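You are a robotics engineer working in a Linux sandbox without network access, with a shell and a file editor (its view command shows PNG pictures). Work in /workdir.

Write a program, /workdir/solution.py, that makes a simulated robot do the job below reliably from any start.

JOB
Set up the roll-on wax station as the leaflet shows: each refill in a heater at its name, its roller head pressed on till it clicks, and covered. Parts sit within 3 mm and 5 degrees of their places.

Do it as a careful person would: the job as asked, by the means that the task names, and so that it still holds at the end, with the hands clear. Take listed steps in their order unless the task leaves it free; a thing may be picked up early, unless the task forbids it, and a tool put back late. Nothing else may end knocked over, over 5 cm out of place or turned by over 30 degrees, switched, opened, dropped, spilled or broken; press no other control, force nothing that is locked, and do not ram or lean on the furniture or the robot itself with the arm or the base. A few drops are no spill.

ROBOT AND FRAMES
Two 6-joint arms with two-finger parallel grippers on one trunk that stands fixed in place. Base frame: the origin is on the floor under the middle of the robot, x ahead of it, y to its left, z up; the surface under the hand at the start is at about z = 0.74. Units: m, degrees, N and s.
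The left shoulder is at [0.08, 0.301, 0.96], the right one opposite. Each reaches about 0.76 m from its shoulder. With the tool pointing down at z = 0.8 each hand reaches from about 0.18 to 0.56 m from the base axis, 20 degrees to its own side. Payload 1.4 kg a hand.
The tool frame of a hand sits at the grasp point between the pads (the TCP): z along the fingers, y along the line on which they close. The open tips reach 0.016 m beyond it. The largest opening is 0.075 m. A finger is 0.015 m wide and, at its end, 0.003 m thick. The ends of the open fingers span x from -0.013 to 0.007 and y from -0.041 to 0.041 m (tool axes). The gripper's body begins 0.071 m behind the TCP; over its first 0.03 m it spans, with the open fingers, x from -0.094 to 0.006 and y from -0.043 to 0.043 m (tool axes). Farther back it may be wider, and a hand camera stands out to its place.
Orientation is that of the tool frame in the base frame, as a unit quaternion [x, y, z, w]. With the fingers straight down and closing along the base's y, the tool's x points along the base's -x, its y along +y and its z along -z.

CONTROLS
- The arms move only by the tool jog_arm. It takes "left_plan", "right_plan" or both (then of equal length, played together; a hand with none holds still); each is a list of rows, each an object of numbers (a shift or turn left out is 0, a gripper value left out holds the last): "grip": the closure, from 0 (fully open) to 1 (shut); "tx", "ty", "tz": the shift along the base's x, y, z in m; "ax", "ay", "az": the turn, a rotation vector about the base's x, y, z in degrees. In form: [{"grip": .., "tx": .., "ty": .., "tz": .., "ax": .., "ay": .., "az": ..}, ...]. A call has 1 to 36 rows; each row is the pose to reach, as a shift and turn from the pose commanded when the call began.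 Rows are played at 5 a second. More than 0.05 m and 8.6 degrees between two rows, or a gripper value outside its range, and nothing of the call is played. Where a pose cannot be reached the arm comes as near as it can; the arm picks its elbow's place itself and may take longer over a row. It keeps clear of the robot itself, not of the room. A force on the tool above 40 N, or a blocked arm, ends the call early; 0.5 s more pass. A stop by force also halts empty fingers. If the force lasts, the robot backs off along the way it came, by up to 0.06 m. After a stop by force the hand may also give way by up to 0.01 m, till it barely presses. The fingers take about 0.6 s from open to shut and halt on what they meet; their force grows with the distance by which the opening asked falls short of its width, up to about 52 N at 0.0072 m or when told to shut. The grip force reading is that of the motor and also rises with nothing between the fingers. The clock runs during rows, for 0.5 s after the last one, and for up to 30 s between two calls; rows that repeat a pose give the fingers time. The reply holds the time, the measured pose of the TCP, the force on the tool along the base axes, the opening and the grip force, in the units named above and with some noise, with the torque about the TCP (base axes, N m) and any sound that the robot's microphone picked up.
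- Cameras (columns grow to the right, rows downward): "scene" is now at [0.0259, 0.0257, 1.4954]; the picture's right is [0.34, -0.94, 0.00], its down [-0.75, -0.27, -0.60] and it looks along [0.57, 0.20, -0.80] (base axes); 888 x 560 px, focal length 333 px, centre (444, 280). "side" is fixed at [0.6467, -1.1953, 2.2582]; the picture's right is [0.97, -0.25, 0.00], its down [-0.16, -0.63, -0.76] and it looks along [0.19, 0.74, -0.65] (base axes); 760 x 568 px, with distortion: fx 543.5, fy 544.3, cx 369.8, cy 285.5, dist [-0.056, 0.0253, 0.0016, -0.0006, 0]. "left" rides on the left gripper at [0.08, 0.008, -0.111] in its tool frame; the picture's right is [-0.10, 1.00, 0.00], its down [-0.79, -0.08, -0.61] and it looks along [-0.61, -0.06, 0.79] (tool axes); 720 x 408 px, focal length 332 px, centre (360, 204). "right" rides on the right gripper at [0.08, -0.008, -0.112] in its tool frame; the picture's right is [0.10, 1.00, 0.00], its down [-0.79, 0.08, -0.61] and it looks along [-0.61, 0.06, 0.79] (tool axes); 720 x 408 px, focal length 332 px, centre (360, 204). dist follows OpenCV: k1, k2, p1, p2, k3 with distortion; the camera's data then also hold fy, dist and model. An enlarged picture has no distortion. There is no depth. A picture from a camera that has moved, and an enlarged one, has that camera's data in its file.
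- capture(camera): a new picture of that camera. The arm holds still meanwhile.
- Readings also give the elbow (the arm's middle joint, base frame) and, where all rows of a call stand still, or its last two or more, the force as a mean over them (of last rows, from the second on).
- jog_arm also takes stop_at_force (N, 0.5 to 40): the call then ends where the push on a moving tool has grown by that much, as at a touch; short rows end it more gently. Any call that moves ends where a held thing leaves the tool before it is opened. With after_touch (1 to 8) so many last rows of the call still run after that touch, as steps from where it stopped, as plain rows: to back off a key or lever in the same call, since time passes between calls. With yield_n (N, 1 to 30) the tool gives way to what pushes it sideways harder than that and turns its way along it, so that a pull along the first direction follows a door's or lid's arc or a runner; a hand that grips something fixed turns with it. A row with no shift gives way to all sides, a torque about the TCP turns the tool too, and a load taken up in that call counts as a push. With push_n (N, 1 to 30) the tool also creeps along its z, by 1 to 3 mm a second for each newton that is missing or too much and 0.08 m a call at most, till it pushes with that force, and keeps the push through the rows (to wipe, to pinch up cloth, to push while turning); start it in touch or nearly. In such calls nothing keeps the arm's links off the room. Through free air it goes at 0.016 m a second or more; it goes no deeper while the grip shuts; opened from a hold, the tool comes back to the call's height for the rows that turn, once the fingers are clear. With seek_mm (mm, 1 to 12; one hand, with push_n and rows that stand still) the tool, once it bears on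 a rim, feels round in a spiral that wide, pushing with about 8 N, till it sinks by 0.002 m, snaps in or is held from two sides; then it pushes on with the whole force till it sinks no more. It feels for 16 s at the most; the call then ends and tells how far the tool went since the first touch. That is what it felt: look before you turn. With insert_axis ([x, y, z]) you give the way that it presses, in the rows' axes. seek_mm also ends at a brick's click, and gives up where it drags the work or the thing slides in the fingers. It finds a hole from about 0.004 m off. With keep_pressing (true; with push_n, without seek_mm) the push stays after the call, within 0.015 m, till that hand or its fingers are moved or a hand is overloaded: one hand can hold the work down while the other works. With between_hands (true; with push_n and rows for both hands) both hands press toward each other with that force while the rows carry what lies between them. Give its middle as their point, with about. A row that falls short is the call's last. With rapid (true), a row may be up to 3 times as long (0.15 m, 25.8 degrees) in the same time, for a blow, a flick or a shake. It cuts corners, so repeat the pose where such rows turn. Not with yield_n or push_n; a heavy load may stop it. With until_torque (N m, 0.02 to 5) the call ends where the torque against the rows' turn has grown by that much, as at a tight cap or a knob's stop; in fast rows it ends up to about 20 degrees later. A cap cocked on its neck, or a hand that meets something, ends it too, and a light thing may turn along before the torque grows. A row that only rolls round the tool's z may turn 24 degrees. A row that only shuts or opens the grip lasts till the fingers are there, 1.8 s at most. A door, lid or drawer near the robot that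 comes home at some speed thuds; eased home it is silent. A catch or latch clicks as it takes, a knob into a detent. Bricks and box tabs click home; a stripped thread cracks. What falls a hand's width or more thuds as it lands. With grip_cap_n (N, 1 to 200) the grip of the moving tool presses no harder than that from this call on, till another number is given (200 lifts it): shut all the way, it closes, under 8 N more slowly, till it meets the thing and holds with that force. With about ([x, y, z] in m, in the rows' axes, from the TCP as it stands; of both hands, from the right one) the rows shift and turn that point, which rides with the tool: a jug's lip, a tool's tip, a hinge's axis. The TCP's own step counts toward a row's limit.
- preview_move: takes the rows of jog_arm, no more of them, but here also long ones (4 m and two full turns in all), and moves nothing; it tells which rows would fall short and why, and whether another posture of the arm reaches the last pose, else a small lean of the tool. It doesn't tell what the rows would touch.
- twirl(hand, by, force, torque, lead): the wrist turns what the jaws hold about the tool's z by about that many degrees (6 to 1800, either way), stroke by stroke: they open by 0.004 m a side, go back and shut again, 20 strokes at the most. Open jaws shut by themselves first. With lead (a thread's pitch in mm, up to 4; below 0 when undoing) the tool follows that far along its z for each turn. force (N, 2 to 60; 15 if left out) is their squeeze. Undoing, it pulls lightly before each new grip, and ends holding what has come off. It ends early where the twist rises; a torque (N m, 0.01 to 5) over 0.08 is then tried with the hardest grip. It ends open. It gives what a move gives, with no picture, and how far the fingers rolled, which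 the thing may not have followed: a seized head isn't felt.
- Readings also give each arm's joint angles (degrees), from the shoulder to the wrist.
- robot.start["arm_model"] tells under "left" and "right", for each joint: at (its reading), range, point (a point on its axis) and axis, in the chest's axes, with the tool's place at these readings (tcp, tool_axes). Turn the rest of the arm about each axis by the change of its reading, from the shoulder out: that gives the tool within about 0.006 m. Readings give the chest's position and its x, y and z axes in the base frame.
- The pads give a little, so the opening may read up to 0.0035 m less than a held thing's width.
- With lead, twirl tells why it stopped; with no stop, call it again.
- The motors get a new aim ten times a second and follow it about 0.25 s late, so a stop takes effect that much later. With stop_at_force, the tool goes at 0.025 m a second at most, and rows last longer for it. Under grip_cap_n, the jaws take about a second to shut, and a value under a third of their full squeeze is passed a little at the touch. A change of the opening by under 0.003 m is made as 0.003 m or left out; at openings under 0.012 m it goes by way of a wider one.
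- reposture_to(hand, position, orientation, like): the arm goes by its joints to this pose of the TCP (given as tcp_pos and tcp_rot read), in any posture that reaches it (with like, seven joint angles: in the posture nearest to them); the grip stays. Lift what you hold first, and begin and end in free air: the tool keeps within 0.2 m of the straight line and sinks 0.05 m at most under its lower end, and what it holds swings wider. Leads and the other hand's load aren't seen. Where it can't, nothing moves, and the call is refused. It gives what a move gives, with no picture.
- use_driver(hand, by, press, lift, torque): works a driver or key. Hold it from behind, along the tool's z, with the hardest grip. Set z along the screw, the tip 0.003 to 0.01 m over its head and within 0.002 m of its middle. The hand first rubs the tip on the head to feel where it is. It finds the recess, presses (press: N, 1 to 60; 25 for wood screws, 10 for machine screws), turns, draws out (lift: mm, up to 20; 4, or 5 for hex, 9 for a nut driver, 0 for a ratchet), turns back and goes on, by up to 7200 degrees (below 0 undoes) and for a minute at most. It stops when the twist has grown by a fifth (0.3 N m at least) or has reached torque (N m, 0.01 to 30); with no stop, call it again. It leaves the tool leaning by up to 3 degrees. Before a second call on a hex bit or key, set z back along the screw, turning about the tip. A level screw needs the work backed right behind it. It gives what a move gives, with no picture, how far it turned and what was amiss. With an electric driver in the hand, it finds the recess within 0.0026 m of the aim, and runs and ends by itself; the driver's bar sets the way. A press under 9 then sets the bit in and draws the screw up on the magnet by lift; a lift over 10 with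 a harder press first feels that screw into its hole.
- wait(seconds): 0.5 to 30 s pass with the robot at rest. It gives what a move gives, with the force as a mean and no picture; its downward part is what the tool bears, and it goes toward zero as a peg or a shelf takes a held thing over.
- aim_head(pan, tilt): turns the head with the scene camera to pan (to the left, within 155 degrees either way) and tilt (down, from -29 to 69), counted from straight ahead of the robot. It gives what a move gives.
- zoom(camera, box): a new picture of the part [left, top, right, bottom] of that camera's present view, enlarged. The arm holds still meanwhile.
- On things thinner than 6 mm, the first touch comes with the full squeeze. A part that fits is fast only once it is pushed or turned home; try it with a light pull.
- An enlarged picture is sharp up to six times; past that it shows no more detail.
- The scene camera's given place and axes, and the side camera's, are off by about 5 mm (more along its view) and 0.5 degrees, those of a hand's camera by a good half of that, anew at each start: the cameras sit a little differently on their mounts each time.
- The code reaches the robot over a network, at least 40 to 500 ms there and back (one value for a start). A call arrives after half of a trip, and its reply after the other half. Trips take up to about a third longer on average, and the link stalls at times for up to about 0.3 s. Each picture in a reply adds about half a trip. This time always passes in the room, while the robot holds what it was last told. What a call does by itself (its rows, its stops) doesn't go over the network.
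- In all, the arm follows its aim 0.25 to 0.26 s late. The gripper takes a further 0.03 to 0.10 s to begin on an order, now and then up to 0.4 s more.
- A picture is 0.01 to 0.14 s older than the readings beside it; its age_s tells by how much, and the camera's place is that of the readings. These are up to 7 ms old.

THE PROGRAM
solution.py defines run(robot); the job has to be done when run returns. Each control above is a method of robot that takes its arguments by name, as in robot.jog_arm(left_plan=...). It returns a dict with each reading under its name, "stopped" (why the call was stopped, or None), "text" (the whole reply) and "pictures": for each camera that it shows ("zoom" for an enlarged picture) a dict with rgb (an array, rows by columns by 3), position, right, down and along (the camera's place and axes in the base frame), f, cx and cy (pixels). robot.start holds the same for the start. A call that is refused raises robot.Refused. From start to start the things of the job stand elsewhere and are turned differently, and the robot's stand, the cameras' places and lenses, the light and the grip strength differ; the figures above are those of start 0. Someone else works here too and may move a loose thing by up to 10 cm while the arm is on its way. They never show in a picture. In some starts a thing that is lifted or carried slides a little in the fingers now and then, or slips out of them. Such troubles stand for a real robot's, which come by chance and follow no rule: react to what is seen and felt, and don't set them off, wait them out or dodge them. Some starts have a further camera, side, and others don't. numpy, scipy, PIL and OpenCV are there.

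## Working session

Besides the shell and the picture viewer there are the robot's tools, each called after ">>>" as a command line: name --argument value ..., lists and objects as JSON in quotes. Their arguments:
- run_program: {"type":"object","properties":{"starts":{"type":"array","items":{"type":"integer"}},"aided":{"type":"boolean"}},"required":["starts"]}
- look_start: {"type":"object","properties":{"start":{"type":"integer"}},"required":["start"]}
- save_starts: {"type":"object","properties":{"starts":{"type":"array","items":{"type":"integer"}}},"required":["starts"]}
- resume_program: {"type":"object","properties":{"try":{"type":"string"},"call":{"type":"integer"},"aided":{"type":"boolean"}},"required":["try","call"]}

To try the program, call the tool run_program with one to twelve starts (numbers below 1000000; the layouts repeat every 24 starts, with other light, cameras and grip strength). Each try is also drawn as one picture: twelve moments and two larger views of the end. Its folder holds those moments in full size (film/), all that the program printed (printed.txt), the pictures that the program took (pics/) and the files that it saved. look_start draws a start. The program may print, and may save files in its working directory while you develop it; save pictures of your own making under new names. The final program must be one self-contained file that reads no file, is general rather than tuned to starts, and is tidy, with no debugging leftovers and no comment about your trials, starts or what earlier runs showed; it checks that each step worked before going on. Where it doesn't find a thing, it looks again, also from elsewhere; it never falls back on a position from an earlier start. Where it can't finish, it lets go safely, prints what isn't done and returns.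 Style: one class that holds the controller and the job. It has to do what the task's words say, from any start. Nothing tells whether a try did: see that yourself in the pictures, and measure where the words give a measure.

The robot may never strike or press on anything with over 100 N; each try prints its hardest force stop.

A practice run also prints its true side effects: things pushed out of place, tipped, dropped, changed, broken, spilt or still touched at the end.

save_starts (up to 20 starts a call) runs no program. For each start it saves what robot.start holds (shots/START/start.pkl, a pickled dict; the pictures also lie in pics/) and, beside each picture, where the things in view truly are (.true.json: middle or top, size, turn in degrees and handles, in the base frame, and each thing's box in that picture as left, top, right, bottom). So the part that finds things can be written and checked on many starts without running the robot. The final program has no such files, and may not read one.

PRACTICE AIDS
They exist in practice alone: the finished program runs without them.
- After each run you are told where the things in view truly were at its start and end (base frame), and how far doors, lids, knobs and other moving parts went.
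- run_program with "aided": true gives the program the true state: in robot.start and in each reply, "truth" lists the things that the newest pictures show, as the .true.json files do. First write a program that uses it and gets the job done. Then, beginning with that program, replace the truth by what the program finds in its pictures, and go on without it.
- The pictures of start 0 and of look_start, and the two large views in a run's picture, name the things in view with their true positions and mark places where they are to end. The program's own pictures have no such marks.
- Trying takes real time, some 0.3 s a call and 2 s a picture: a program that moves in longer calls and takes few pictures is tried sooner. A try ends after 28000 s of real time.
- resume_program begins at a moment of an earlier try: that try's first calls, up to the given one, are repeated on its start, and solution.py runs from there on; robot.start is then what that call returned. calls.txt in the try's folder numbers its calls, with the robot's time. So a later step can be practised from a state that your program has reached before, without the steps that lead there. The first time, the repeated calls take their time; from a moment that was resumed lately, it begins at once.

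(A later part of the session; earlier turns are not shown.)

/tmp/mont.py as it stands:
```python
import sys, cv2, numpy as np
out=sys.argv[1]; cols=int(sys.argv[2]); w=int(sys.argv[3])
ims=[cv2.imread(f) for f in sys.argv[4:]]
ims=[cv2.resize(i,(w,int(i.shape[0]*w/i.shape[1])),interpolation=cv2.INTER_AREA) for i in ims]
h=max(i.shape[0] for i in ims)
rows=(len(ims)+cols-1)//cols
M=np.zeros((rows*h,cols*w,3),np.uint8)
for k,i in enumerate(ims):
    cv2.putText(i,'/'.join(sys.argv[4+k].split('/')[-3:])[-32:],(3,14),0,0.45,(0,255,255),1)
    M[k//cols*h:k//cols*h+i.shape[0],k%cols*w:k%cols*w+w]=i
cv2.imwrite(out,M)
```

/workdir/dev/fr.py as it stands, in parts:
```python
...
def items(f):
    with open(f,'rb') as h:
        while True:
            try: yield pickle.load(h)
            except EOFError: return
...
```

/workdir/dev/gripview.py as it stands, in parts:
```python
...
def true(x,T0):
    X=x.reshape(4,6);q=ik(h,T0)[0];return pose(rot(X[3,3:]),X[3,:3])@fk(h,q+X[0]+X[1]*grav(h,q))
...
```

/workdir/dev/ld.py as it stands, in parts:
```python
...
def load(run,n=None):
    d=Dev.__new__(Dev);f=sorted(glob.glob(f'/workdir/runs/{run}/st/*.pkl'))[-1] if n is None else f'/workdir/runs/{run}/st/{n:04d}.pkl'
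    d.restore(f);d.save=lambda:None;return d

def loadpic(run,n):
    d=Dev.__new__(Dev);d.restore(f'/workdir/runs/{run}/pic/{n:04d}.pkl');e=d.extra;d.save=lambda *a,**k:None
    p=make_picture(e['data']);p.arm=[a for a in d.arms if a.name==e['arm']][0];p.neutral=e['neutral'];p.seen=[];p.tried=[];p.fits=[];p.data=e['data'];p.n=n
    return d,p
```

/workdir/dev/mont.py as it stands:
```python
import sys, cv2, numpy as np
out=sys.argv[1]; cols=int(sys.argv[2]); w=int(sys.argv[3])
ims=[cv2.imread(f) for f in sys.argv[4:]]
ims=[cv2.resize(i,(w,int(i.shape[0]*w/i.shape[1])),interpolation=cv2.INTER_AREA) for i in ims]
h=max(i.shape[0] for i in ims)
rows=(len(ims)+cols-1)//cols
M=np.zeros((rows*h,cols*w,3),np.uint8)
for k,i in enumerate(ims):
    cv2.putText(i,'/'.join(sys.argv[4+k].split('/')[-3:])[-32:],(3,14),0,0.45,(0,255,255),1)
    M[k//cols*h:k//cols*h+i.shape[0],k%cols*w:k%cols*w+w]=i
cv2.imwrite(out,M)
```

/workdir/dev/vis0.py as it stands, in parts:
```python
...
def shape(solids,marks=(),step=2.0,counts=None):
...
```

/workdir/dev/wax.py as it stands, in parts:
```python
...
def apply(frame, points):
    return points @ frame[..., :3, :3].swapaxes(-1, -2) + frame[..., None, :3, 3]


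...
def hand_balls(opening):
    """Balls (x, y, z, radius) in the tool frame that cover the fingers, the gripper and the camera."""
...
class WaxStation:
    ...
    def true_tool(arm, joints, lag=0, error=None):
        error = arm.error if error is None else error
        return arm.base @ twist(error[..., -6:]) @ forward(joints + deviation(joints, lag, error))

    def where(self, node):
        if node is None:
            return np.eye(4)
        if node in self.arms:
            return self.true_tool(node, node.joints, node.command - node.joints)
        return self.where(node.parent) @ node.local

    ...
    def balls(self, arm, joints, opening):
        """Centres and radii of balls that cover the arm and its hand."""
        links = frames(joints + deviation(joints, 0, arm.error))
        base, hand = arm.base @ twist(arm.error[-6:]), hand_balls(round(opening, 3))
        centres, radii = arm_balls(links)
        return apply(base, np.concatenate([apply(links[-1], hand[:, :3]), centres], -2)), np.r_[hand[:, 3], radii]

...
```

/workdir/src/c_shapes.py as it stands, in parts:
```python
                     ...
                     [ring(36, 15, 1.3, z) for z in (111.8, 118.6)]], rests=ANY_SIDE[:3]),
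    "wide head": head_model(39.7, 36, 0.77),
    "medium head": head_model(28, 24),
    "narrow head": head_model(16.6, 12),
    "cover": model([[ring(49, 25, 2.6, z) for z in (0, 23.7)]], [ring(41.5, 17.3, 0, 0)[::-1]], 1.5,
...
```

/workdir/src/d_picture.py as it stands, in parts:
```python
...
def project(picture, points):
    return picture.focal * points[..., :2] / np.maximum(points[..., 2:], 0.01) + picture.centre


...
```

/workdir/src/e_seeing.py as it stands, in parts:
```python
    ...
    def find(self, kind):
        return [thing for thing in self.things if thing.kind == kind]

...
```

```bash
cd /workdir/runs/022_start0; ls ov | sed -n '60,140p' | tr '\n' ' '; ls film; cat /workdir/dev/ld.py; python3 /workdir/dev/mont.py /tmp/m.png 2 720 ov/0367.jpg ov/0366.jpg ov/0399.jpg ov/0401.jpg ov/0405.jpg ov/0437.jpg
```

```text
0138.jpg 0141.jpg 0146.jpg 0147.jpg 0149.jpg 0151.jpg 0153.jpg 0158.jpg 0160.jpg 0162.jpg 0168.jpg 0173.jpg 0174.jpg 0176.jpg 0178.jpg 0181.jpg 0188.jpg 0190.jpg 0192.jpg 0198.jpg 0201.jpg 0204.jpg 0207.jpg 0213.jpg 0218.jpg 0219.jpg 0221.jpg 0223.jpg 0226.jpg 0229.jpg 0231.jpg 0237.jpg 0238.jpg 0240.jpg 0242.jpg 0244.jpg 0247.jpg 0249.jpg 0251.jpg 0253.jpg 0260.jpg 0264.jpg 0265.jpg 0267.jpg 0269.jpg 0272.jpg 0276.jpg 0278.jpg 0284.jpg 0285.jpg 0287.jpg 0289.jpg 0291.jpg 0294.jpg 0296.jpg 0298.jpg 0302.jpg 0309.jpg 0313.jpg 0314.jpg 0316.jpg 0318.jpg 0321.jpg 0325.jpg 0327.jpg 0332.jpg 0338.jpg 0339.jpg 0341.jpg 0343.jpg 0346.jpg 0349.jpg 0351.jpg 0353.jpg 0356.jpg 0362.jpg 0366.jpg 0367.jpg 0370.jpg 0372.jpg 0374.jpg 00_0s.png
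01_39s.png
02_71s.png
03_120s.png
04_155s.png
05_219s.png
06_278s.png
07_389s.png
08_486s.png
09_671s.png
10_789s.png
11_921s.png
import sys,pickle,time,glob,json;sys.path.insert(0,'/workdir/dev')
exec(open('/workdir/solution.py').read())
from show import mont
def load(run,n=None):
    d=Dev.__new__(Dev);f=sorted(glob.glob(f'/workdir/runs/{run}/st/*.pkl'))[-1] if n is None else f'/workdir/runs/{run}/st/{n:04d}.pkl'
    d.restore(f);d.save=lambda:None;return d

def loadpic(run,n):
    d=Dev.__new__(Dev);d.restore(f'/workdir/runs/{run}/pic/{n:04d}.pkl');e=d.extra;d.save=lambda *a,**k:None
    p=make_picture(e['data']);p.arm=[a for a in d.arms if a.name==e['arm']][0];p.neutral=e['neutral'];p.seen=[];p.tried=[];p.fits=[];p.data=e['data'];p.n=n
    return d,p
```

View /tmp/m.png

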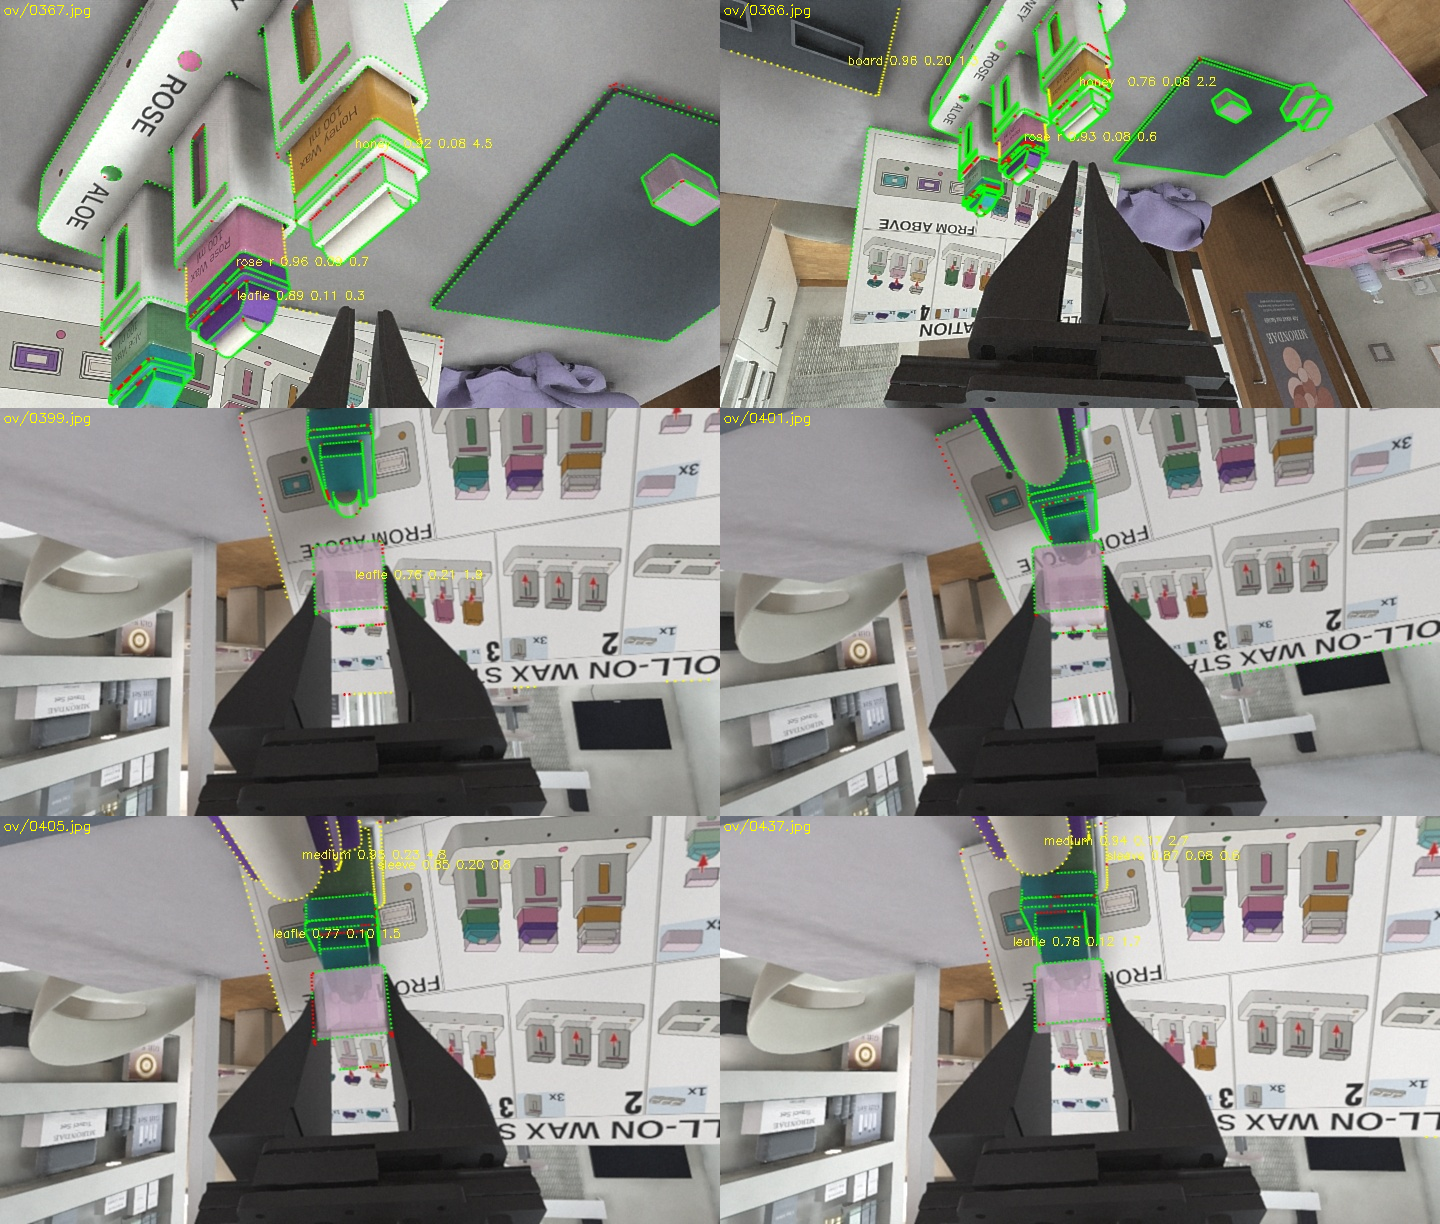

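```bash
cd /workdir; cat > /tmp/v.py <<'E'
exec(open('/workdir/dev/ld.py').read())
import cv2
out=[]
for run,n,kind in (('022_start0',265,'narrow head'),('022_start0',314,'medium head'),('022_start0',367,'wide head'),('022_start0',370,'cover'),('022_start0',372,'cover'),('022_start0',374,'cover')):
    d,p=loadpic(run,n)
    ts=d.find(kind)
    t=min(ts,key=lambda t:norm(d.where(t)[:3,3]-d.where(p.arm)[:3,3]))
    v=inv(d.where(p.arm.camera))@d.where(t)
    px=project(p,apply(v,t.shape.corners)); c=px.mean(0); r=abs(px-c).max()*1.3
    M=np.array([[230/r,0,230-c[0]*230/r],[0,230/r,230-c[1]*230/r]])
    out.append(cv2.warpAffine(p.data['rgb'],M,(460,460),flags=cv2.INTER_CUBIC))
cv2.imwrite('/tmp/m.png',np.vstack([np.hstack(out[:3]),np.hstack(out[3:])])[...,::-1])
E
OMP_NUM_THREADS=1 python3 /tmp/v.py; python3 - <<'E'
import json,glob
for t in json.load(open(glob.glob('/workdir/shots/0/pics/*scene*.true.json')[0]))['things'] if isinstance(json.load(open(glob.glob('/workdir/shots/0/pics/*scene*.true.json')[0])),dict) else json.load(open(glob.glob('/workdir/shots/0/pics/*scene*.true.json')[0])):
    print({k:v for k,v in t.items() if k not in('box',)})
E
```

```text
{'name': 'wax heater dock', 'centre': [0.486, 0.042, 0.759], 'size': [0.26, 0.096, 0.038], 'yaw': -8.0, 'tilt': 0, 'foot_top_z': [0.74, 0.778]}
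{'name': 'heater sleeve', 'centre': [0.493, 0.363, 0.798], 'size': [0.059, 0.035, 0.1], 'yaw': -71.0, 'tilt': 0, 'foot_top_z': [0.748, 0.848]}
{'name': 'honey wax refill', 'centre': [0.501, -0.137, 0.807], 'size': [0.049, 0.025, 0.119], 'yaw': -88.0, 'tilt': 0, 'foot_top_z': [0.748, 0.867]}
{'name': 'roller cover', 'centre': [0.362, 0.498, 0.76], 'size': [0.049, 0.025, 0.024], 'yaw': -136.0, 'tilt': 0, 'foot_top_z': [0.748, 0.772]}
{'name': 'heater sleeve', 'centre': [0.39, 0.268, 0.798], 'size': [0.059, 0.035, 0.1], 'yaw': -162.0, 'tilt': 0, 'foot_top_z': [0.748, 0.848]}
{'name': 'rose wax refill', 'centre': [0.547, -0.212, 0.807], 'size': [0.049, 0.025, 0.119], 'yaw': -93.0, 'tilt': 0, 'foot_top_z': [0.748, 0.867]}
{'name': 'roller cover', 'centre': [0.36, 0.444, 0.76], 'size': [0.049, 0.025, 0.024], 'yaw': 39.0, 'tilt': 0, 'foot_top_z': [0.748, 0.772]}
{'name': 'heater sleeve', 'centre': [0.581, 0.348, 0.798], 'size': [0.059, 0.035, 0.1], 'yaw': 172.0, 'tilt': 0, 'foot_top_z': [0.748, 0.848]}
{'name': 'aloe wax refill', 'centre': [0.491, -0.288, 0.807], 'size': [0.049, 0.025, 0.119], 'yaw': -84.0, 'tilt': 0, 'foot_top_z': [0.748, 0.867]}
{'name': 'roller cover', 'centre': [0.413, 0.35, 0.76], 'size': [0.049, 0.025, 0.024], 'yaw': -91.0, 'tilt': 0, 'foot_top_z': [0.748, 0.772]}
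{'name': 'wide roller head', 'centre': [0.343, -0.241, 0.751], 'size': [0.049, 0.025, 0.03], 'yaw': 76.0, 'tilt': 108, 'foot_top_z': [0.734, 0.768]}
{'name': 'medium roller head', 'centre': [0.395, -0.14, 0.759], 'size': [0.049, 0.025, 0.03], 'yaw': 75.0, 'tilt': 108, 'foot_top_z': [0.742, 0.776]}
{'name': 'narrow roller head', 'centre': [0.451, -0.196, 0.759], 'size': [0.049, 0.025, 0.03], 'yaw': 83.0, 'tilt': 108, 'foot_top_z': [0.742, 0.776]}
{'name': 'right wax station board', 'centre': [0.492, -0.209, 0.748], 'size': [0.27, 0.23, 0.016], 'yaw': -93.0, 'tilt': 0, 'foot_top_z': [0.74, 0.756]}
{'name': 'left wax station board', 'centre': [0.475, 0.403, 0.744], 'size': [0.27, 0.23, 0.008], 'yaw': -80.0, 'tilt': 0, 'foot_top_z': [0.74, 0.748]}
```

View /tmp/m.png

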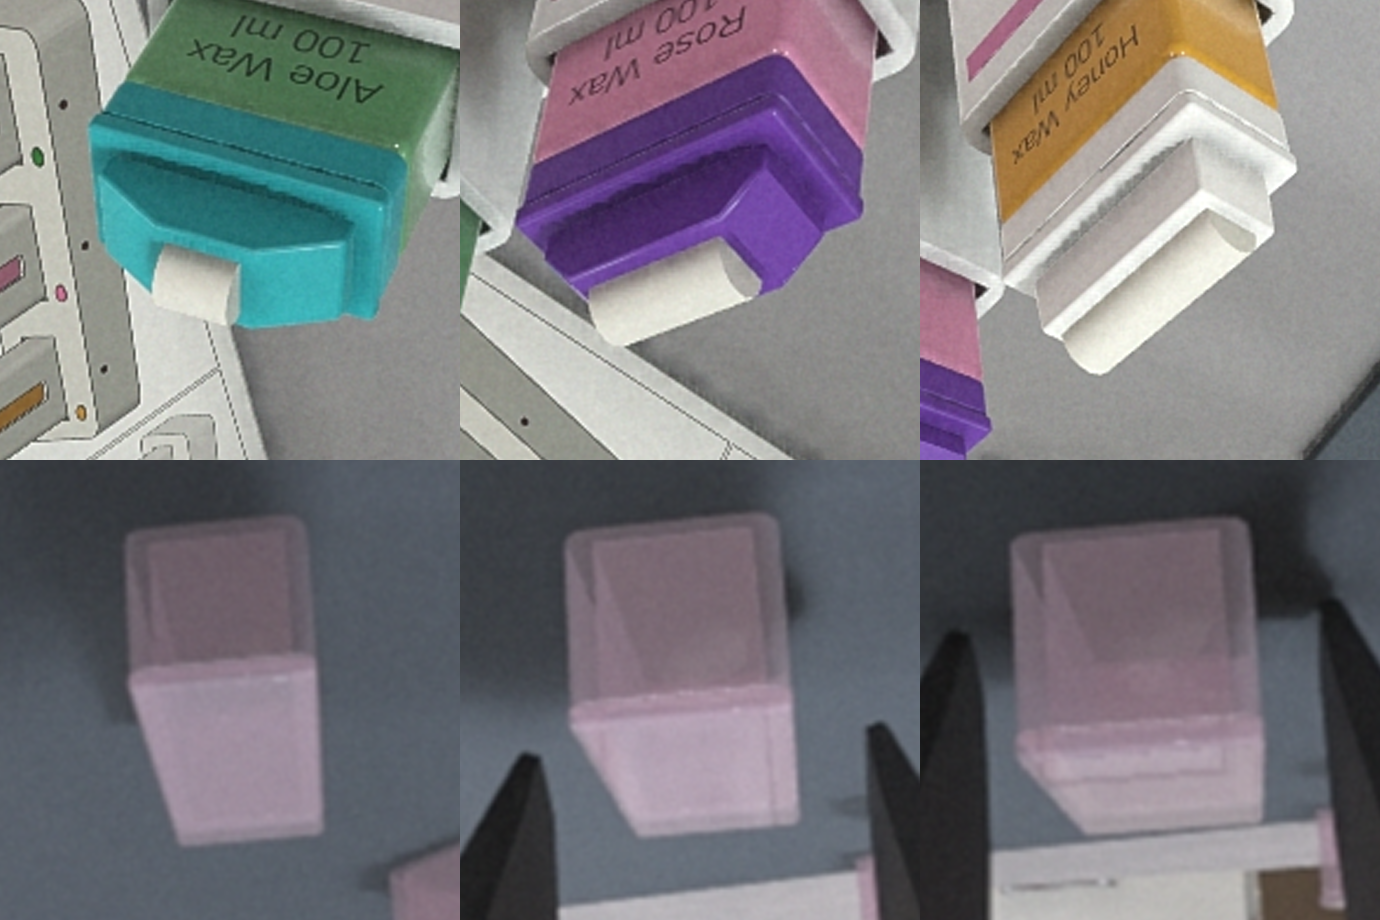

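```bash
cd /workdir/runs; for s in 2; do echo == $s; grep -v "      pic" 022_start$s/log.txt | grep -v "adopt?" | cut -c1-200 | head -60; done
```

```text
== 2
[73 205s] survey: missing [] cpu 62.9
[73 205s] plan sleeve [53. 25. 75.] up 1.0 left FINAL cost 0.5 w59 tilt pick 20 put 20
[83 226s] grasp [-1.5 -0.8  0.8] [ 0.  -0.2 -0. ] 58.9
[87 233s]    hover [-2.7  3.5 52.6] [ 0.9  0.5 -0.1] lag [-0.2 -1.5  0.2 -0.8 -0.4 -0.3] T[0.512, 0.103, 0.856] y-138 t1
[92 239s]    ready [5 8] [-2.6 -1.2 34.2] [-7.4  5.1 -0.1] lag [ 0.2  0.2 -0.8 -0.8 -0.5 -0.2] T[0.513, 0.107, 0.838] y-138 t9
[94 245s]    straight [-0.6  0.6  5. ] [ 0.4  0.1 -0.1] lag [-0.2  0.5 -0.5  0.7 -0.3  0.4] T[0.515, 0.102, 0.809] y-138 t0
[95 247s]    down [1.2 1.3 1.2] [0.1 0.1 0.1] lag [ 0.1  0.5  0.7 -1.  -0.2  0.4] T[0.515, 0.102, 0.804] y-138 t0
[100 256s]    after True [-0.9  0.6 -0.2] [ 0.3  0.3 -0.1] lag [-0.2 -0.9  0.4 -0.4  0.5  0.2] T[0.515, 0.102, 0.804] y-138 t0
[100 256s] plan sleeve [40. 25. 75.] up 1.0 left FINAL cost 0.0 w35 tilt pick -5 put -5
[107 268s] grasp [-2.6 -0.5 -3. ] [-0.2 -0.4  0.1] 34.9
[111 277s]    hover [-3.4  4.6 52.3] [1.1 0.2 0.1] lag [-0.   0.6 -0.1 -0.3  0.4 -0.6] T[0.447, 0.046, 0.856] y-137 t1
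[114 280s]    ready [-5  8] [ 2.7 -2.2 38.3] [-8.2 -5.   0.2] lag [-0.2 -1.4  0.  -0.9  1.   0.3] T[0.447, 0.049, 0.84] y-137 t10
[116 287s]    straight [-0.4  0.3  5. ] [ 0.4 -0.1 -0.5] lag [ 0.3  0.5 -0.7  0.6 -0.4 -0.1] T[0.452, 0.045, 0.808] y-138 t1
[117 288s]    down [ 1.3 -0.3  1.2] [-0.1 -0.  -0.1] lag [-0.   1.1  0.5 -0.5 -0.3  0.5] T[0.452, 0.046, 0.804] y-137 t0
[122 300s]    after True [-0.3 -0.3  0.2] [-0.  -0.1  1.1] lag [ 0.2 -0.7  0.3 -0.4 -0.2  0.2] T[0.452, 0.046, 0.804] y-137 t0
[122 300s] plan sleeve [34. 40. 76.] up 0.0 left stage [43. 42. 75.] cost 2.6 w59 tilt pick 50 put -40
[133 319s] grasp [-3.6 -1.5  1.1] [ 0.2 -0.3 -0. ] 58.9
[134 320s] STOP stopped in row 3 (left hand): the force on the tool passed its limit at 95 N (the readings are from after the 
[134 320s] SETBACK the left arm was stopped in row 3 (left hand): the force on the tool passed its limit at 95 N (the readings are from after the stop) (hand on the robot's body); the commanded pose i
[135 321s] STOP stopped in row 2 (left hand): the force on the tool passed its limit at 47 N (the readings are from after the 
[135 321s] plan sleeve [34. 41. 76.] up 0.0 left stage [43. 42. 75.] cost 1.7 w59 tilt pick 49 put -40
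[136 325s] STOP stopped in row 2 (left hand): the force on the tool passed its limit at 47 N (the readings are from after the 
[136 325s] SETBACK the left arm was stopped in row 2 (left hand): the force on the tool passed its limit at 47 N (the readings are from after the stop) (hand on the robot's body); the commanded pose i
[137 326s] STOP stopped in row 2 (left hand): the force on the tool passed its limit at 48 N (the readings are from after the 
[137 326s] plan sleeve [34. 41. 76.] up 0.0 left stage [43. 42. 75.] cost 2.4 w59 tilt pick 49 put -40
[138 329s] STOP stopped in row 2 (left hand): the force on the tool passed its limit at 53 N (the readings are from after the 
[138 329s] SETBACK the left arm was stopped in row 2 (left hand): the force on the tool passed its limit at 53 N (the readings are from after the stop) (hand on the robot's body); the commanded pose i
[139 331s] STOP stopped in row 2 (left hand): the force on the tool passed its limit at 48 N (the readings are from after the 
[139 331s] plan sleeve [34. 41. 76.] up 0.0 left stage [43. 42. 75.] cost 3.1 w59 tilt pick 48 put -40
[140 334s] STOP stopped in row 2 (left hand): the force on the tool passed its limit at 54 N (the readings are from after the 
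[140 334s] SETBACK the left arm was stopped in row 2 (left hand): the force on the tool passed its limit at 54 N (the readings are from after the stop) (hand on the robot's body); the commanded pose i
[141 335s] STOP stopped in row 2 (left hand): the force on the tool passed its limit at 49 N (the readings are from after the 
[141 335s] plan sleeve [33. 41. 76.] up 0.0 left stage [43. 42. 75.] cost 3.8 w59 tilt pick 48 put -40
[142 338s] STOP stopped in row 2 (left hand): the force on the tool passed its limit at 50 N (the readings are from after the 
[142 338s] SETBACK the left arm was stopped in row 2 (left hand): the force on the tool passed its limit at 50 N (the readings are from after the stop) (hand on the robot's body); the commanded pose i
[143 340s] STOP stopped in row 2 (left hand): the force on the tool passed its limit at 50 N (the readings are from after the 
[143 340s] plan sleeve [33. 41. 76.] up 0.0 left stage [43. 42. 75.] cost 4.5 w59 tilt pick 47 put -40
[144 343s] STOP stopped in row 2 (left hand): the force on the tool passed its limit at 49 N (the readings are from after the 
[144 343s] SETBACK the left arm was stopped in row 2 (left hand): the force on the tool passed its limit at 49 N (the readings are from after the stop) (hand on the robot's body); the commanded pose i
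[145 344s] STOP stopped in row 2 (left hand): the force on the tool passed its limit at 60 N (the readings are from after the 
[145 344s] plan sleeve [33. 41. 76.] up 0.0 left stage [43. 42. 75.] cost 5.2 w59 tilt pick 47 put -40
[146 348s] STOP stopped in row 2 (left hand): the force on the tool passed its limit at 50 N (the readings are from after the 
[146 348s] SETBACK the left arm was stopped in row 2 (left hand): the force on the tool passed its limit at 50 N (the readings are from after the stop) (hand on the robot's body); the commanded pose i
[147 349s] STOP stopped in row 2 (left hand): the force on the tool passed its limit at 51 N (the readings are from after the 
[147 349s] plan sleeve [33. 41. 76.] up 0.0 left stage [43. 42. 75.] cost 5.9 w59 tilt pick 47 put -40
[148 353s] STOP stopped in row 2 (left hand): the force on the tool passed its limit at 51 N (the readings are from after the 
[148 353s] SETBACK the left arm was stopped in row 2 (left hand): the force on the tool passed its limit at 51 N (the readings are from after the stop) (hand on the robot's body); the commanded pose i
[149 354s] STOP stopped in row 2 (left hand): the force on the tool passed its limit at 49 N (the readings are from after the 
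[150 357s] STOP stopped in row 2 (left hand): the force on the tool passed its limit at 49 N (the readings are from after the 
[151 358s] STOP stopped in row 3 (left hand): the force on the tool passed its limit at 58 N (the readings are from after the 
[151 358s] end [0, 1, 1] cpu 91.8
```

```bash
cd /workdir/runs; for s in 3; do echo == $s; grep -v "      pic" 022_start$s/log.txt | grep -v "adopt?" | cut -c1-200 | tail -n +28 | head -70; done
```

```text
== 3
[206 365s] grasp [ 1.8 -1.6 -0.1] [ 0.1  0.3 -0.2] 24.7
[210 370s]    hover [ -7.5  -4.7 109.2] [-0.2  2.1 -0.5] lag [ 0.3  0.3 -0.9 -0.3  0.7  0.4] T[0.613, 0.008, 0.929] y28 t7
[216 375s]    ready [-5  9] [-1.6 -2.7 99.2] [-9.  -4.1  0. ] lag [ 0.2 -1.7  0.5 -1.8 -0.3  0.4] T[0.607, 0.016, 0.915] y29 t9
[218 381s]    straight [ 2.5 -1.8 77.7] [-0.5 -0.2 -1. ] lag [-0.4  1.5 -0.2  3.2  0.6  0.9] T[0.617, 0.014, 0.895] y28 t4
[219 383s]    down [ 4.7  0.3 12.2] [-0.1 -1.  -0.5] lag [-0.3  1.1  0.5  0.4  1.   0.7] T[0.617, 0.014, 0.829] y28 t3
[230 401s]    after True [ 6.4 -5.2 -0. ] [-3.8 -5.9 -0.1] lag [-0.2 -1.2  0.1  0.3  0.6 -0.3] T[0.613, 0.012, 0.825] y26 t0
[230 401s] SETBACK the honey refill does not sit in its place
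[232 404s] plan honey refill [62.  1. 77.] up 1.0 left FINAL cost 3.2 w49 tilt pick 65 put 61
[244 424s] grasp [-3.1  1.1  0. ] [-0.1 -0.1 -0. ] 48.7
[246 426s] TROUBLE the left arm finds no free way
[246 426s] SETBACK the left arm finds no free way
[246 426s] plan honey refill [61.  1. 87.] up 1.0 left stage [41.  8. 74.] cost 5.4 w49 tilt pick 50 put 50
[255 444s] plan honey refill [41.  8. 74.] up 1.0 right FINAL cost 3.0 w25 tilt pick 55 put 55
[265 464s] grasp [ 0.3 -0.2 -0.6] [ 0.3  0.2 -0.1] 24.7
[269 469s]    hover [-10.1   0.1 105.4] [0.1 2.4 0.1] lag [-0.2 -1.5 -0.4 -1.6 -0.3 -0.2] T[0.606, 0.008, 0.931] y24 t3
[273 472s]    ready [-5 -9] [  2.1   3.5 100.2] [ 9.1 -4.7  0. ] lag [ 0.2 -1.9 -0.8 -2.  -0.4 -0.5] T[0.613, 0.005, 0.924] y24 t9
[275 478s]    straight [-2.1 -0.5 61.4] [0.8 0.3 0.5] lag [ 0.4  0.5 -0.1  1.4 -0.2 -0.6] T[0.611, 0.01, 0.887] y25 t1
[276 481s]    down [ 0.7 -0.4  4.6] [0.3 0.  0. ] lag [ 0.3  0.5  0.5 -0.  -0.7 -0.1] T[0.613, 0.011, 0.83] y24 t0
[281 487s]    after True [-0.4 -1.2 -0.9] [-0.4  0.4 -0.1] lag [-0.1 -0.2  0.4 -0.4  0.3 -0. ] T[0.613, 0.011, 0.825] y24 t0
[281 487s] plan rose refill [ 57. -32.  75.] up 1.0 right stage [ 51. -14.  74.] cost 2.7 w49 tilt pick 20 put 20
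[291 501s] grasp [1.5 0.7 0.8] [-0.  -0.  -0.4] 48.7
[302 518s] plan rose refill [ 51. -14.  74.] up 1.0 right FINAL cost 1.0 w25 tilt pick 40 put 40
[312 533s] grasp [-0.3  1.2 -0.7] [ 0.1  0.5 -0.3] 24.7
[316 539s]    hover [ -9.5  -1.7 114. ] [-0.4  2.1 -0. ] lag [ 0.1 -1.3 -0.  -1.6  0.5  0.2] T[0.53, -0.029, 0.94] y25 t2
[322 544s]    ready [-5 -9] [-3.9  1.3 91.9] [ 8.8 -3.4 -0.1] lag [ 0.2 -1.4 -0.1 -0.9 -0.3  0.2] T[0.532, -0.034, 0.916] y25 t9
[324 550s]    straight [-6.2  0.2 64.2] [0.3 1.7 0.1] lag [ 0.3  0.3 -0.3  1.  -0.1 -0.2] T[0.533, -0.026, 0.89] y26 t0
[325 553s]    down [-2.5  0.4  3.6] [0.1 0.5 0.1] lag [ 0.2  0.6  0.3 -0.4 -0.5  0.2] T[0.535, -0.025, 0.829] y26 t1
[330 559s]    after True [ 0.6 -0.8  0.6] [-0.5 -0.2  0.1] lag [-0.1 -0.6 -0.2  0.5  0.3 -0. ] T[0.537, -0.024, 0.825] y25 t0
[330 559s] plan aloe refill [ 52. -36.  75.] up 1.0 right FINAL cost 0.4 w25 tilt pick 20 put 20
[337 570s] grasp [-1.  -0.7 -2.4] [ 0.4 -0.8 -0.3] 24.7
[341 575s]    hover [  4.1   0.3 119.5] [-0.3 -1.1  0.5] lag [ 0.4 -1.5 -0.  -0.3 -0.7 -0.5] T[0.456, -0.063, 0.946] y-153 t1
[344 578s]    ready [5 9] [ -2.6  -3.2 100.3] [-9.   5.   0.1] lag [ 0.1 -1.5  0.3 -1.2  0.8 -0.4] T[0.459, -0.068, 0.925] y-154 t11
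[346 584s]    straight [ 5.8  6.5 86.8] [ 0.7 -0.6 -0.3] lag [ 0.4  2.1  0.6 -1.5  0.8 -0.6] T[0.457, -0.068, 0.913] y-154 t1
[350 588s]    ready [ 5 -9] [ -1.4   3.  100.2] [9.  4.6 0.1] lag [ 0.2 -1.6  0.4 -1.3 -0.8 -0.4] T[0.453, -0.057, 0.925] y-153 t10
[352 594s]    straight [ 2.8  0.8 68. ] [ 0.5 -1.1 -0.1] lag [-0.3  0.7 -1.2  1.3 -0.1  0.5] T[0.458, -0.061, 0.894] y-154 t1
[353 596s]    down [-0.5  0.5  1.5] [ 0.4 -0.2  0.2] lag [-0.1  0.3  0.2  0.3  0.7  0.3] T[0.459, -0.061, 0.827] y-154 t0
[358 603s]    after True [-0.2  0.4 -0.3] [0.3 0.  0.3] lag [-0.1 -0.7  0.3 -0.3  0.5  0.1] T[0.459, -0.061, 0.825] y-155 t0
[358 603s] plan wide head [ 40. -39.  77.] up -0.8 right stage [42.  9. 76.] cost 9.2 w49 tilt pick 52 put 18
[367 617s] grasp [ 1.3  1.6 -1.1] [ 0.   0.4 -0.3] 48.5
[379 642s] plan wide head [42.  9. 76.] up -0.3 left FINAL cost 5.6 w49 tilt pick -38 put 69
[389 661s] grasp [-0.2 -2.4  2.5] [0.4 0.1 0.4] 48.6
[393 671s]    hover [-1.2 -0.  39. ] [-0.8 -0.1  0.6] lag [ 0.3  1.2 -0.1 -0.6 -0.6  0. ] T[0.614, 0.008, 0.931] y24 t2
[397 675s]    ready [-5 11] [-3.   4.2 19. ] [-10.9  -5.    0. ] lag [-0.2 -1.2 -0.6 -0.7  0.5 -0.2] T[0.607, 0.013, 0.912] y25 t9
[399 681s]    straight [ 0.3 -0.7  4.6] [-0.7 -0.5 -0.6] lag [-0.2  0.2  1.3  2.2  0.8  0.6] T[0.615, 0.008, 0.898] y24 t2
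[400 682s]    press 6 [0.03, 0.53, 7.13] [2.2 1.1 1.6] [-0.3 -0.1  0. ] lag [-0.3  3.3  2.2  6.5  2.5  0.2] T[0.615, 0.009, 0.898] y24 t2
[401 684s]    press 10 [-0.76, 1.23, 11.33] [-0.   1.6 -2.2] [0.4 0.5 0.3] lag [-0.2  5.   3.1  9.8  3.2 -0.1] T[0.615, 0.009, 0.896] y24 t2
[402 686s]    press 14 [-0.55, 1.6, 15.19] [-0.3  3.  -5. ] [0.6 0.8 0.3] lag [-0.2  6.5  4.  13.6  4.6 -0.4] T[0.615, 0.01, 0.895] y24 t2
[403 687s] TEXT ['heard: snap'] {'heard': 'snap'}
[403 687s]    press 18 [0.97, 0.14, 18.34] [ -1.2   5.4 -10.7] [1.3 0.9 0.2] lag [-0.3  8.   4.8 17.   5.8 -0.1] T[0.614, 0.011, 0.894] y24 t3
[404 690s]    rocked [-0.7  3.9 -8. ] [1.1 0.2 0.1] lag [-0.1  7.   3.9 17.1  5.5  0.3] T[0.614, 0.011, 0.893] y24 t2
[406 692s]    eased [1.1 1.5 1.2] [-0.  -0.6  0.1] lag [-0.2 -0.4 -0.9  0.2 -0.3  0.7] T[0.615, 0.011, 0.894] y24 t2
[411 701s]    after True [0.1 1.1 0.5] [ 2.1 -0.4 -0.2] lag [-0.1  0.   0.5 -0.2  0.2 -0.2] T[0.613, 0.011, 0.894] y24 t1
[411 701s] plan medium head [ 47. -23.  75.] up 1.0 right stage [41.  8. 74.] cost 7.0 w49 tilt pick 0 put -14
[421 720s] grasp [-2.3 -0.  -1.2] [-0.1 -0.7 -0.3] 48.6
[437 748s] SETBACK no grasp brings the medium head to its place
[439 755s] SETBACK no grasp brings the medium head to its place
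[441 759s] SETBACK no grasp brings the medium head to its place
[442 762s] SETBACK no grasp brings the medium head to its place
[443 766s] SETBACK no grasp brings the medium head to its place
[444 769s] SETBACK no grasp brings the medium head to its place
[445 772s] SETBACK no grasp brings the medium head to its place
[446 776s] SETBACK no grasp brings the medium head to its place
[448 783s] end [3, 2, 2] cpu 143.9
```

```bash
cd /workdir; cat > /tmp/v.py <<'E'
exec(open('/workdir/dev/ld.py').read())
def plays(run):
    f=open(f'/workdir/runs/{run}/plays.pkl','rb');o=[]
    while True:
        try:o.append(pickle.load(f))
        except EOFError:return o
d=load('022_start2',135);arm=d.arms[0]
np.set_printoptions(precision=3)
for p in plays('022_start2'):
    if 130<=p['n']<=138:
        T=d.true_tool(arm,p['q']); c,r=d.balls(arm,p['q'],0.059)
        print(p['n'],p['who'][-2:],np.degrees(p['q']).round(0),'F',p['F'],'tcp',T[:3,3],'z',T[:3,2],'cam',c[len(hand_balls(0))-1],'wrist',c[-4])
E
OMP_NUM_THREADS=1 python3 /tmp/v.py; ls runs/022_start2/film; python3 dev/mont.py /tmp/m.png 2 800 runs/022_start2/film/11* runs/022_start2/film/00* start0/pics/000_side.png runs/022_start2/ov/0132.jpg
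```

```text
130 ['pick', 'settle'] [  15.   24.   78. -147.    8.   11.] F [-0.4, -0.9, 2.5] tcp [0.32  0.396 0.763] z [ 0.677  0.343 -0.651] cam [0.189 0.33  0.777] wrist [0.179 0.337 0.953]
131 ['pick', 'settle'] [  16.   23.   78. -147.    7.   11.] F [-0.6, -1.4, -4.4] tcp [0.324 0.397 0.769] z [ 0.691  0.343 -0.637] cam [0.192 0.332 0.78 ] wrist [0.18  0.338 0.956]
132 ['pick', 'settle'] [  15.   24.   79. -147.    8.   11.] F [0.0, 1.5, 3.3] tcp [0.318 0.395 0.763] z [ 0.677  0.344 -0.651] cam [0.187 0.329 0.777] wrist [0.178 0.336 0.953]
133 ['pick', 'grip'] [  15.   24.   79. -147.    8.   11.] F [-1.0, 0.7, 1.2] tcp [0.318 0.395 0.763] z [ 0.677  0.344 -0.651] cam [0.186 0.329 0.777] wrist [0.177 0.336 0.953]
134 ['glide', 'follow'] [  15.   20.   80. -143.    7.   11.] F [0.8, -0.2, -5.7] tcp [0.313 0.394 0.769] z [ 0.669  0.341 -0.661] cam [0.182 0.328 0.785] wrist [0.175 0.336 0.961]
135 ['glide', 'follow'] [  15.   20.   80. -143.    8.   11.] F [-0.5, 0.4, -0.4] tcp [0.313 0.394 0.769] z [ 0.668  0.343 -0.66 ] cam [0.182 0.328 0.785] wrist [0.175 0.336 0.961]
136 ['go_above', 'follow'] [  15.   20.   80. -143.    8.   11.] F [-1.1, 1.2, -3.5] tcp [0.313 0.394 0.769] z [ 0.667  0.343 -0.662] cam [0.182 0.328 0.785] wrist [0.175 0.336 0.961]
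137 ['glide', 'follow'] [  15.   20.   79. -142.    8.   11.] F [-0.6, 1.1, -1.7] tcp [0.313 0.394 0.768] z [ 0.664  0.342 -0.665] cam [0.182 0.328 0.785] wrist [0.176 0.336 0.961]
138 ['go_above', 'follow'] [  15.   20.   79. -142.    7.   11.] F [-1.1, 0.3, -2.2] tcp [0.313 0.394 0.768] z [ 0.662  0.339 -0.668] cam [0.182 0.328 0.785] wrist [0.176 0.336 0.961]
00_0s.png
01_23s.png
02_52s.png
03_75s.png
04_100s.png
05_128s.png
06_145s.png
07_172s.png
08_214s.png
09_256s.png
10_308s.png
11_359s.png[ WARN:0@0.047] global loadsave.cpp:275 findDecoder imread_('runs/022_start2/ov/0132.jpg'): can't open/read file: check file path/integrity
Traceback (most recent call last):
  File "/workdir/dev/mont.py", line 4, in <module>
    ims=[cv2.resize(i,(w,int(i.shape[0]*w/i.shape[1])),interpolation=cv2.INTER_AREA) for i in ims]
                             ^^^^^^^
AttributeError: 'NoneType' object has no attribute 'shape'
```

View /tmp/m.png

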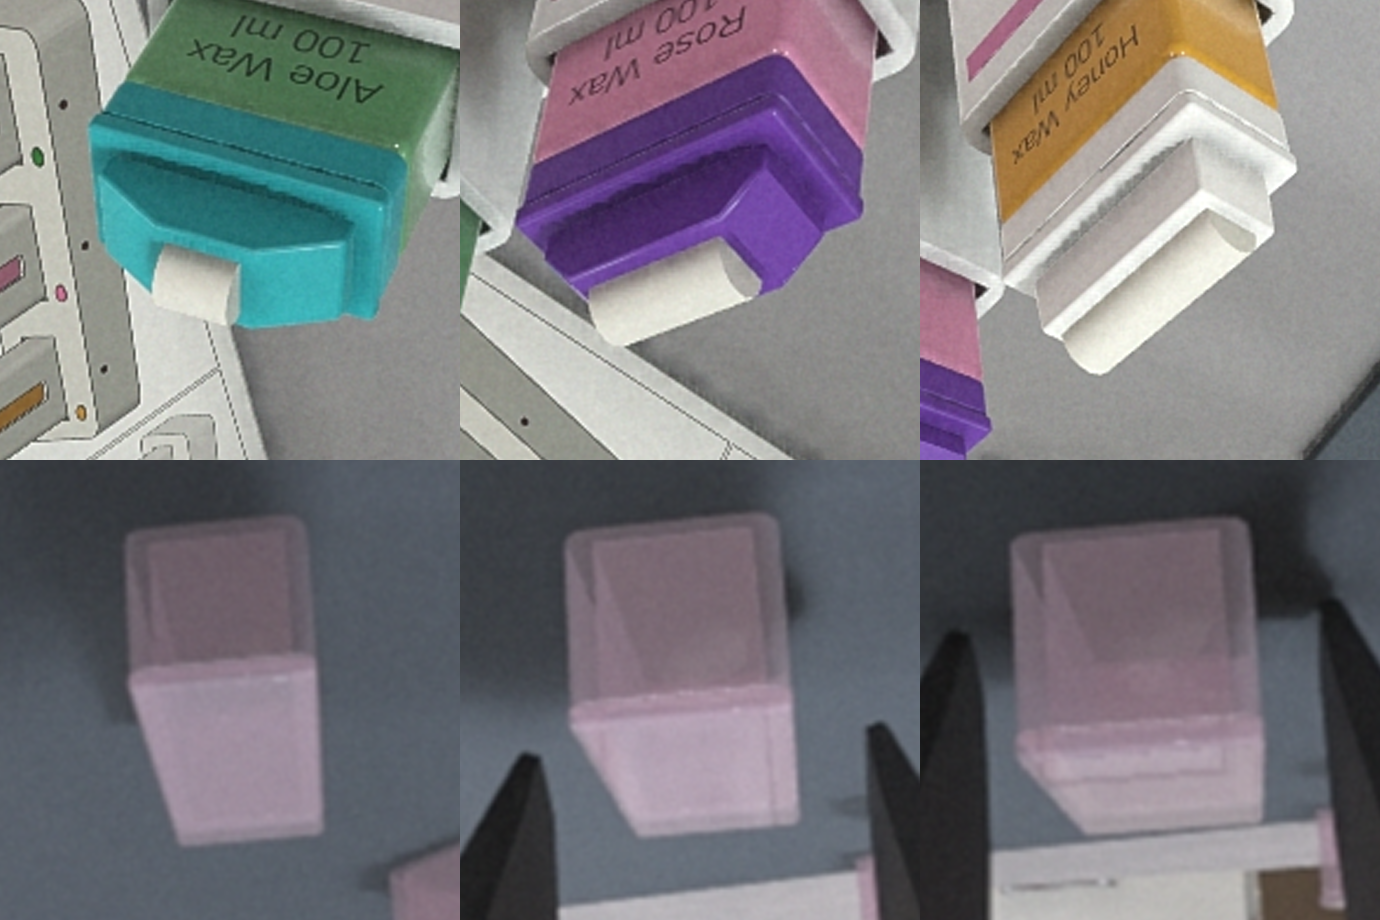

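```bash
cd /workdir; python3 dev/mont.py /tmp/m.png 2 800 runs/022_start2/film/11* runs/022_start2/film/00* start0/pics/000_side.png runs/022_start0/film/03*
```

```text
(no output)
```

View /tmp/m.png

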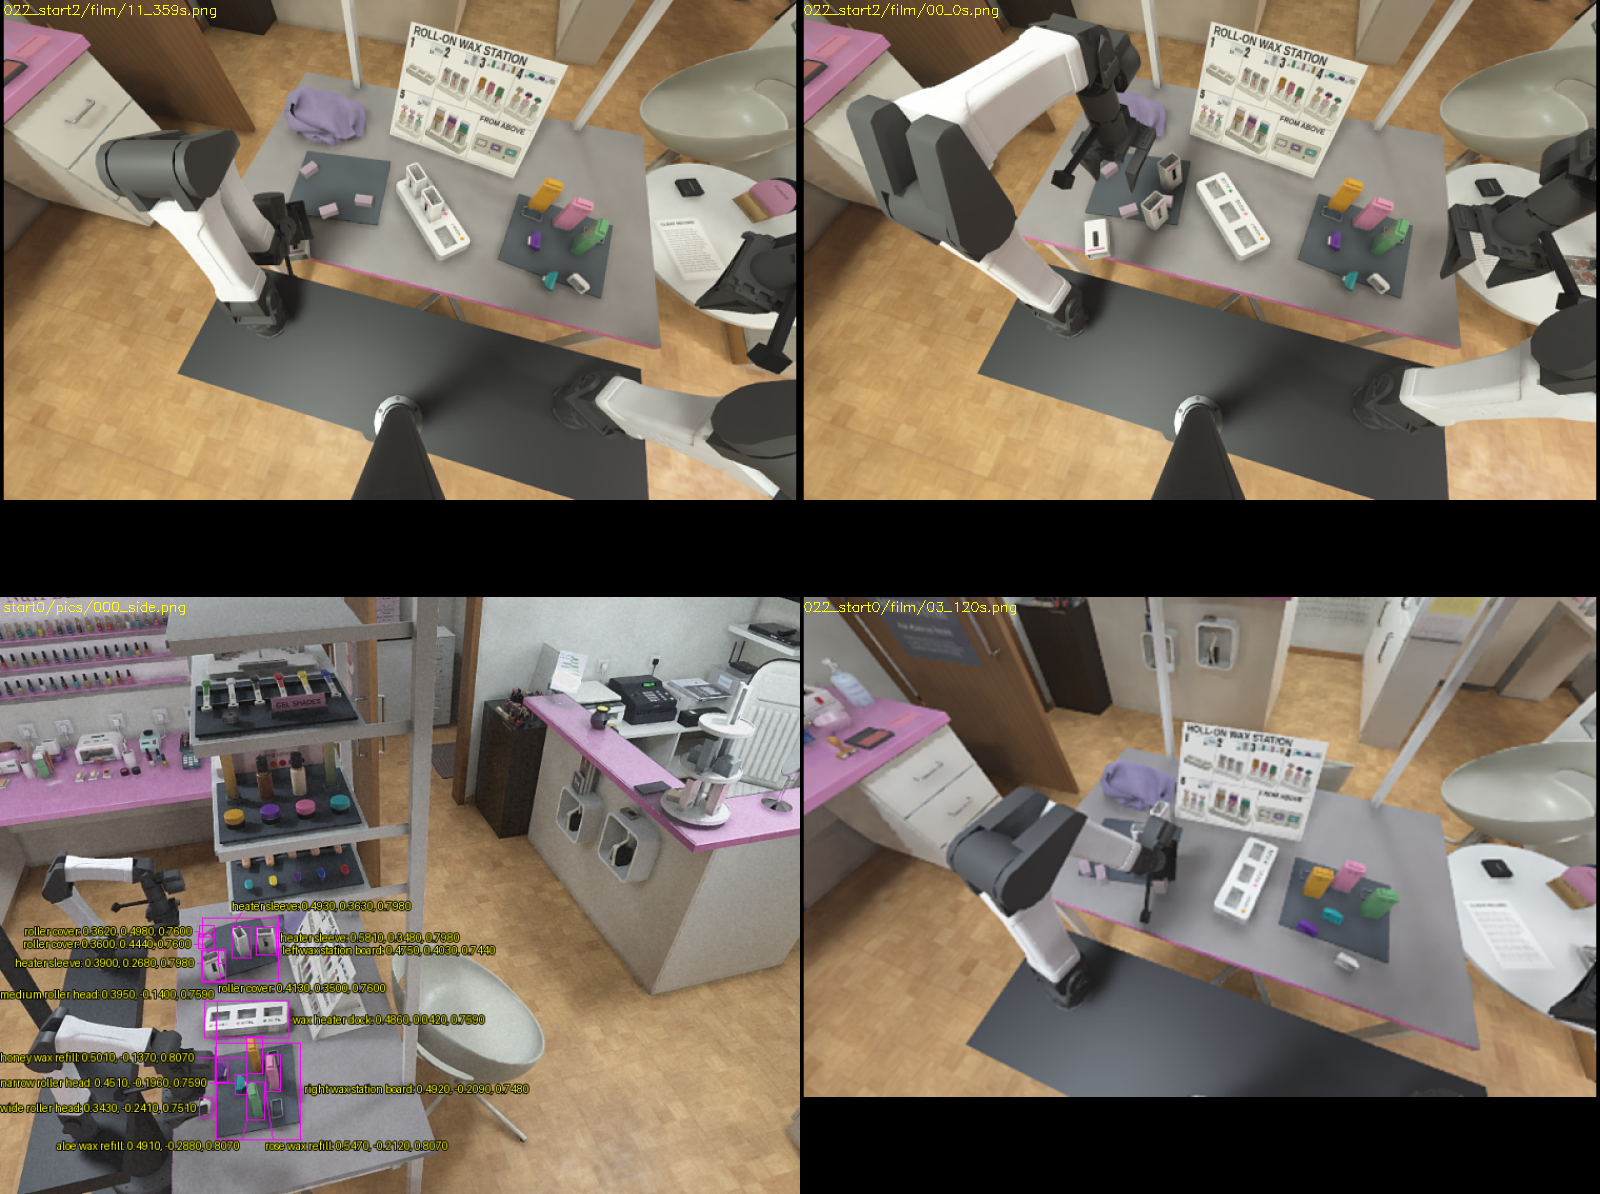

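```bash
cd /workdir; cat > /tmp/v.py <<'E'
import pickle,numpy as np,cv2
out=[]
for s in (0,2,3):
    st=pickle.load(open(f'/workdir/shots/{s}/start.pkl','rb'))
    for cam in ('scene','side'):
        d=st['pictures'].get(cam)
        if d is None: continue
        im=d['rgb'].copy();R=np.array([d['right'],d['down'],d['along']]);p=np.array(d['position'])
        def pr(P):
            c=(np.array(P)-p)@R.T
            if d.get('dist') is not None:
                return cv2.projectPoints(c.reshape(-1,1,3),np.zeros(3),np.zeros(3),np.array([[d['f'],0,d['cx']],[0,d.get('fy',d['f']),d['cy']],[0,0,1.]]),np.array(d['dist'],float))[0].reshape(-1,2)
            return c[:,:2]/c[:,2:]*d['f']+[d['cx'],d['cy']]
        for x,z,col in ((0.16,0.86,(255,0,0)),(0.16,0.893,(0,255,0)),(0.18,0.893,(0,255,255))):
            for q in pr([(x,y,z) for y in np.linspace(-.5,.5,41)]): cv2.circle(im,(int(q[0]),int(q[1])),1,col,-1)
        out.append(cv2.resize(im,(800,560)))
        print(s,cam,p)
out=out[:4]
cv2.imwrite('/tmp/m.png',np.vstack([np.hstack(out[:2]),np.hstack(out[2:4])])[...,::-1])
E
python3 /tmp/v.py
```

```text
0 scene [0.0259 0.0257 1.4954]
0 side [ 0.6467 -1.1953  2.2582]
2 scene [0.0123 0.0162 1.4794]
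2 side [ 0.9761 -1.345   1.327 ]
3 scene [ 1.2739 -1.4593  1.4897]
3 side [-0.2903 -2.0501  1.7738]
```

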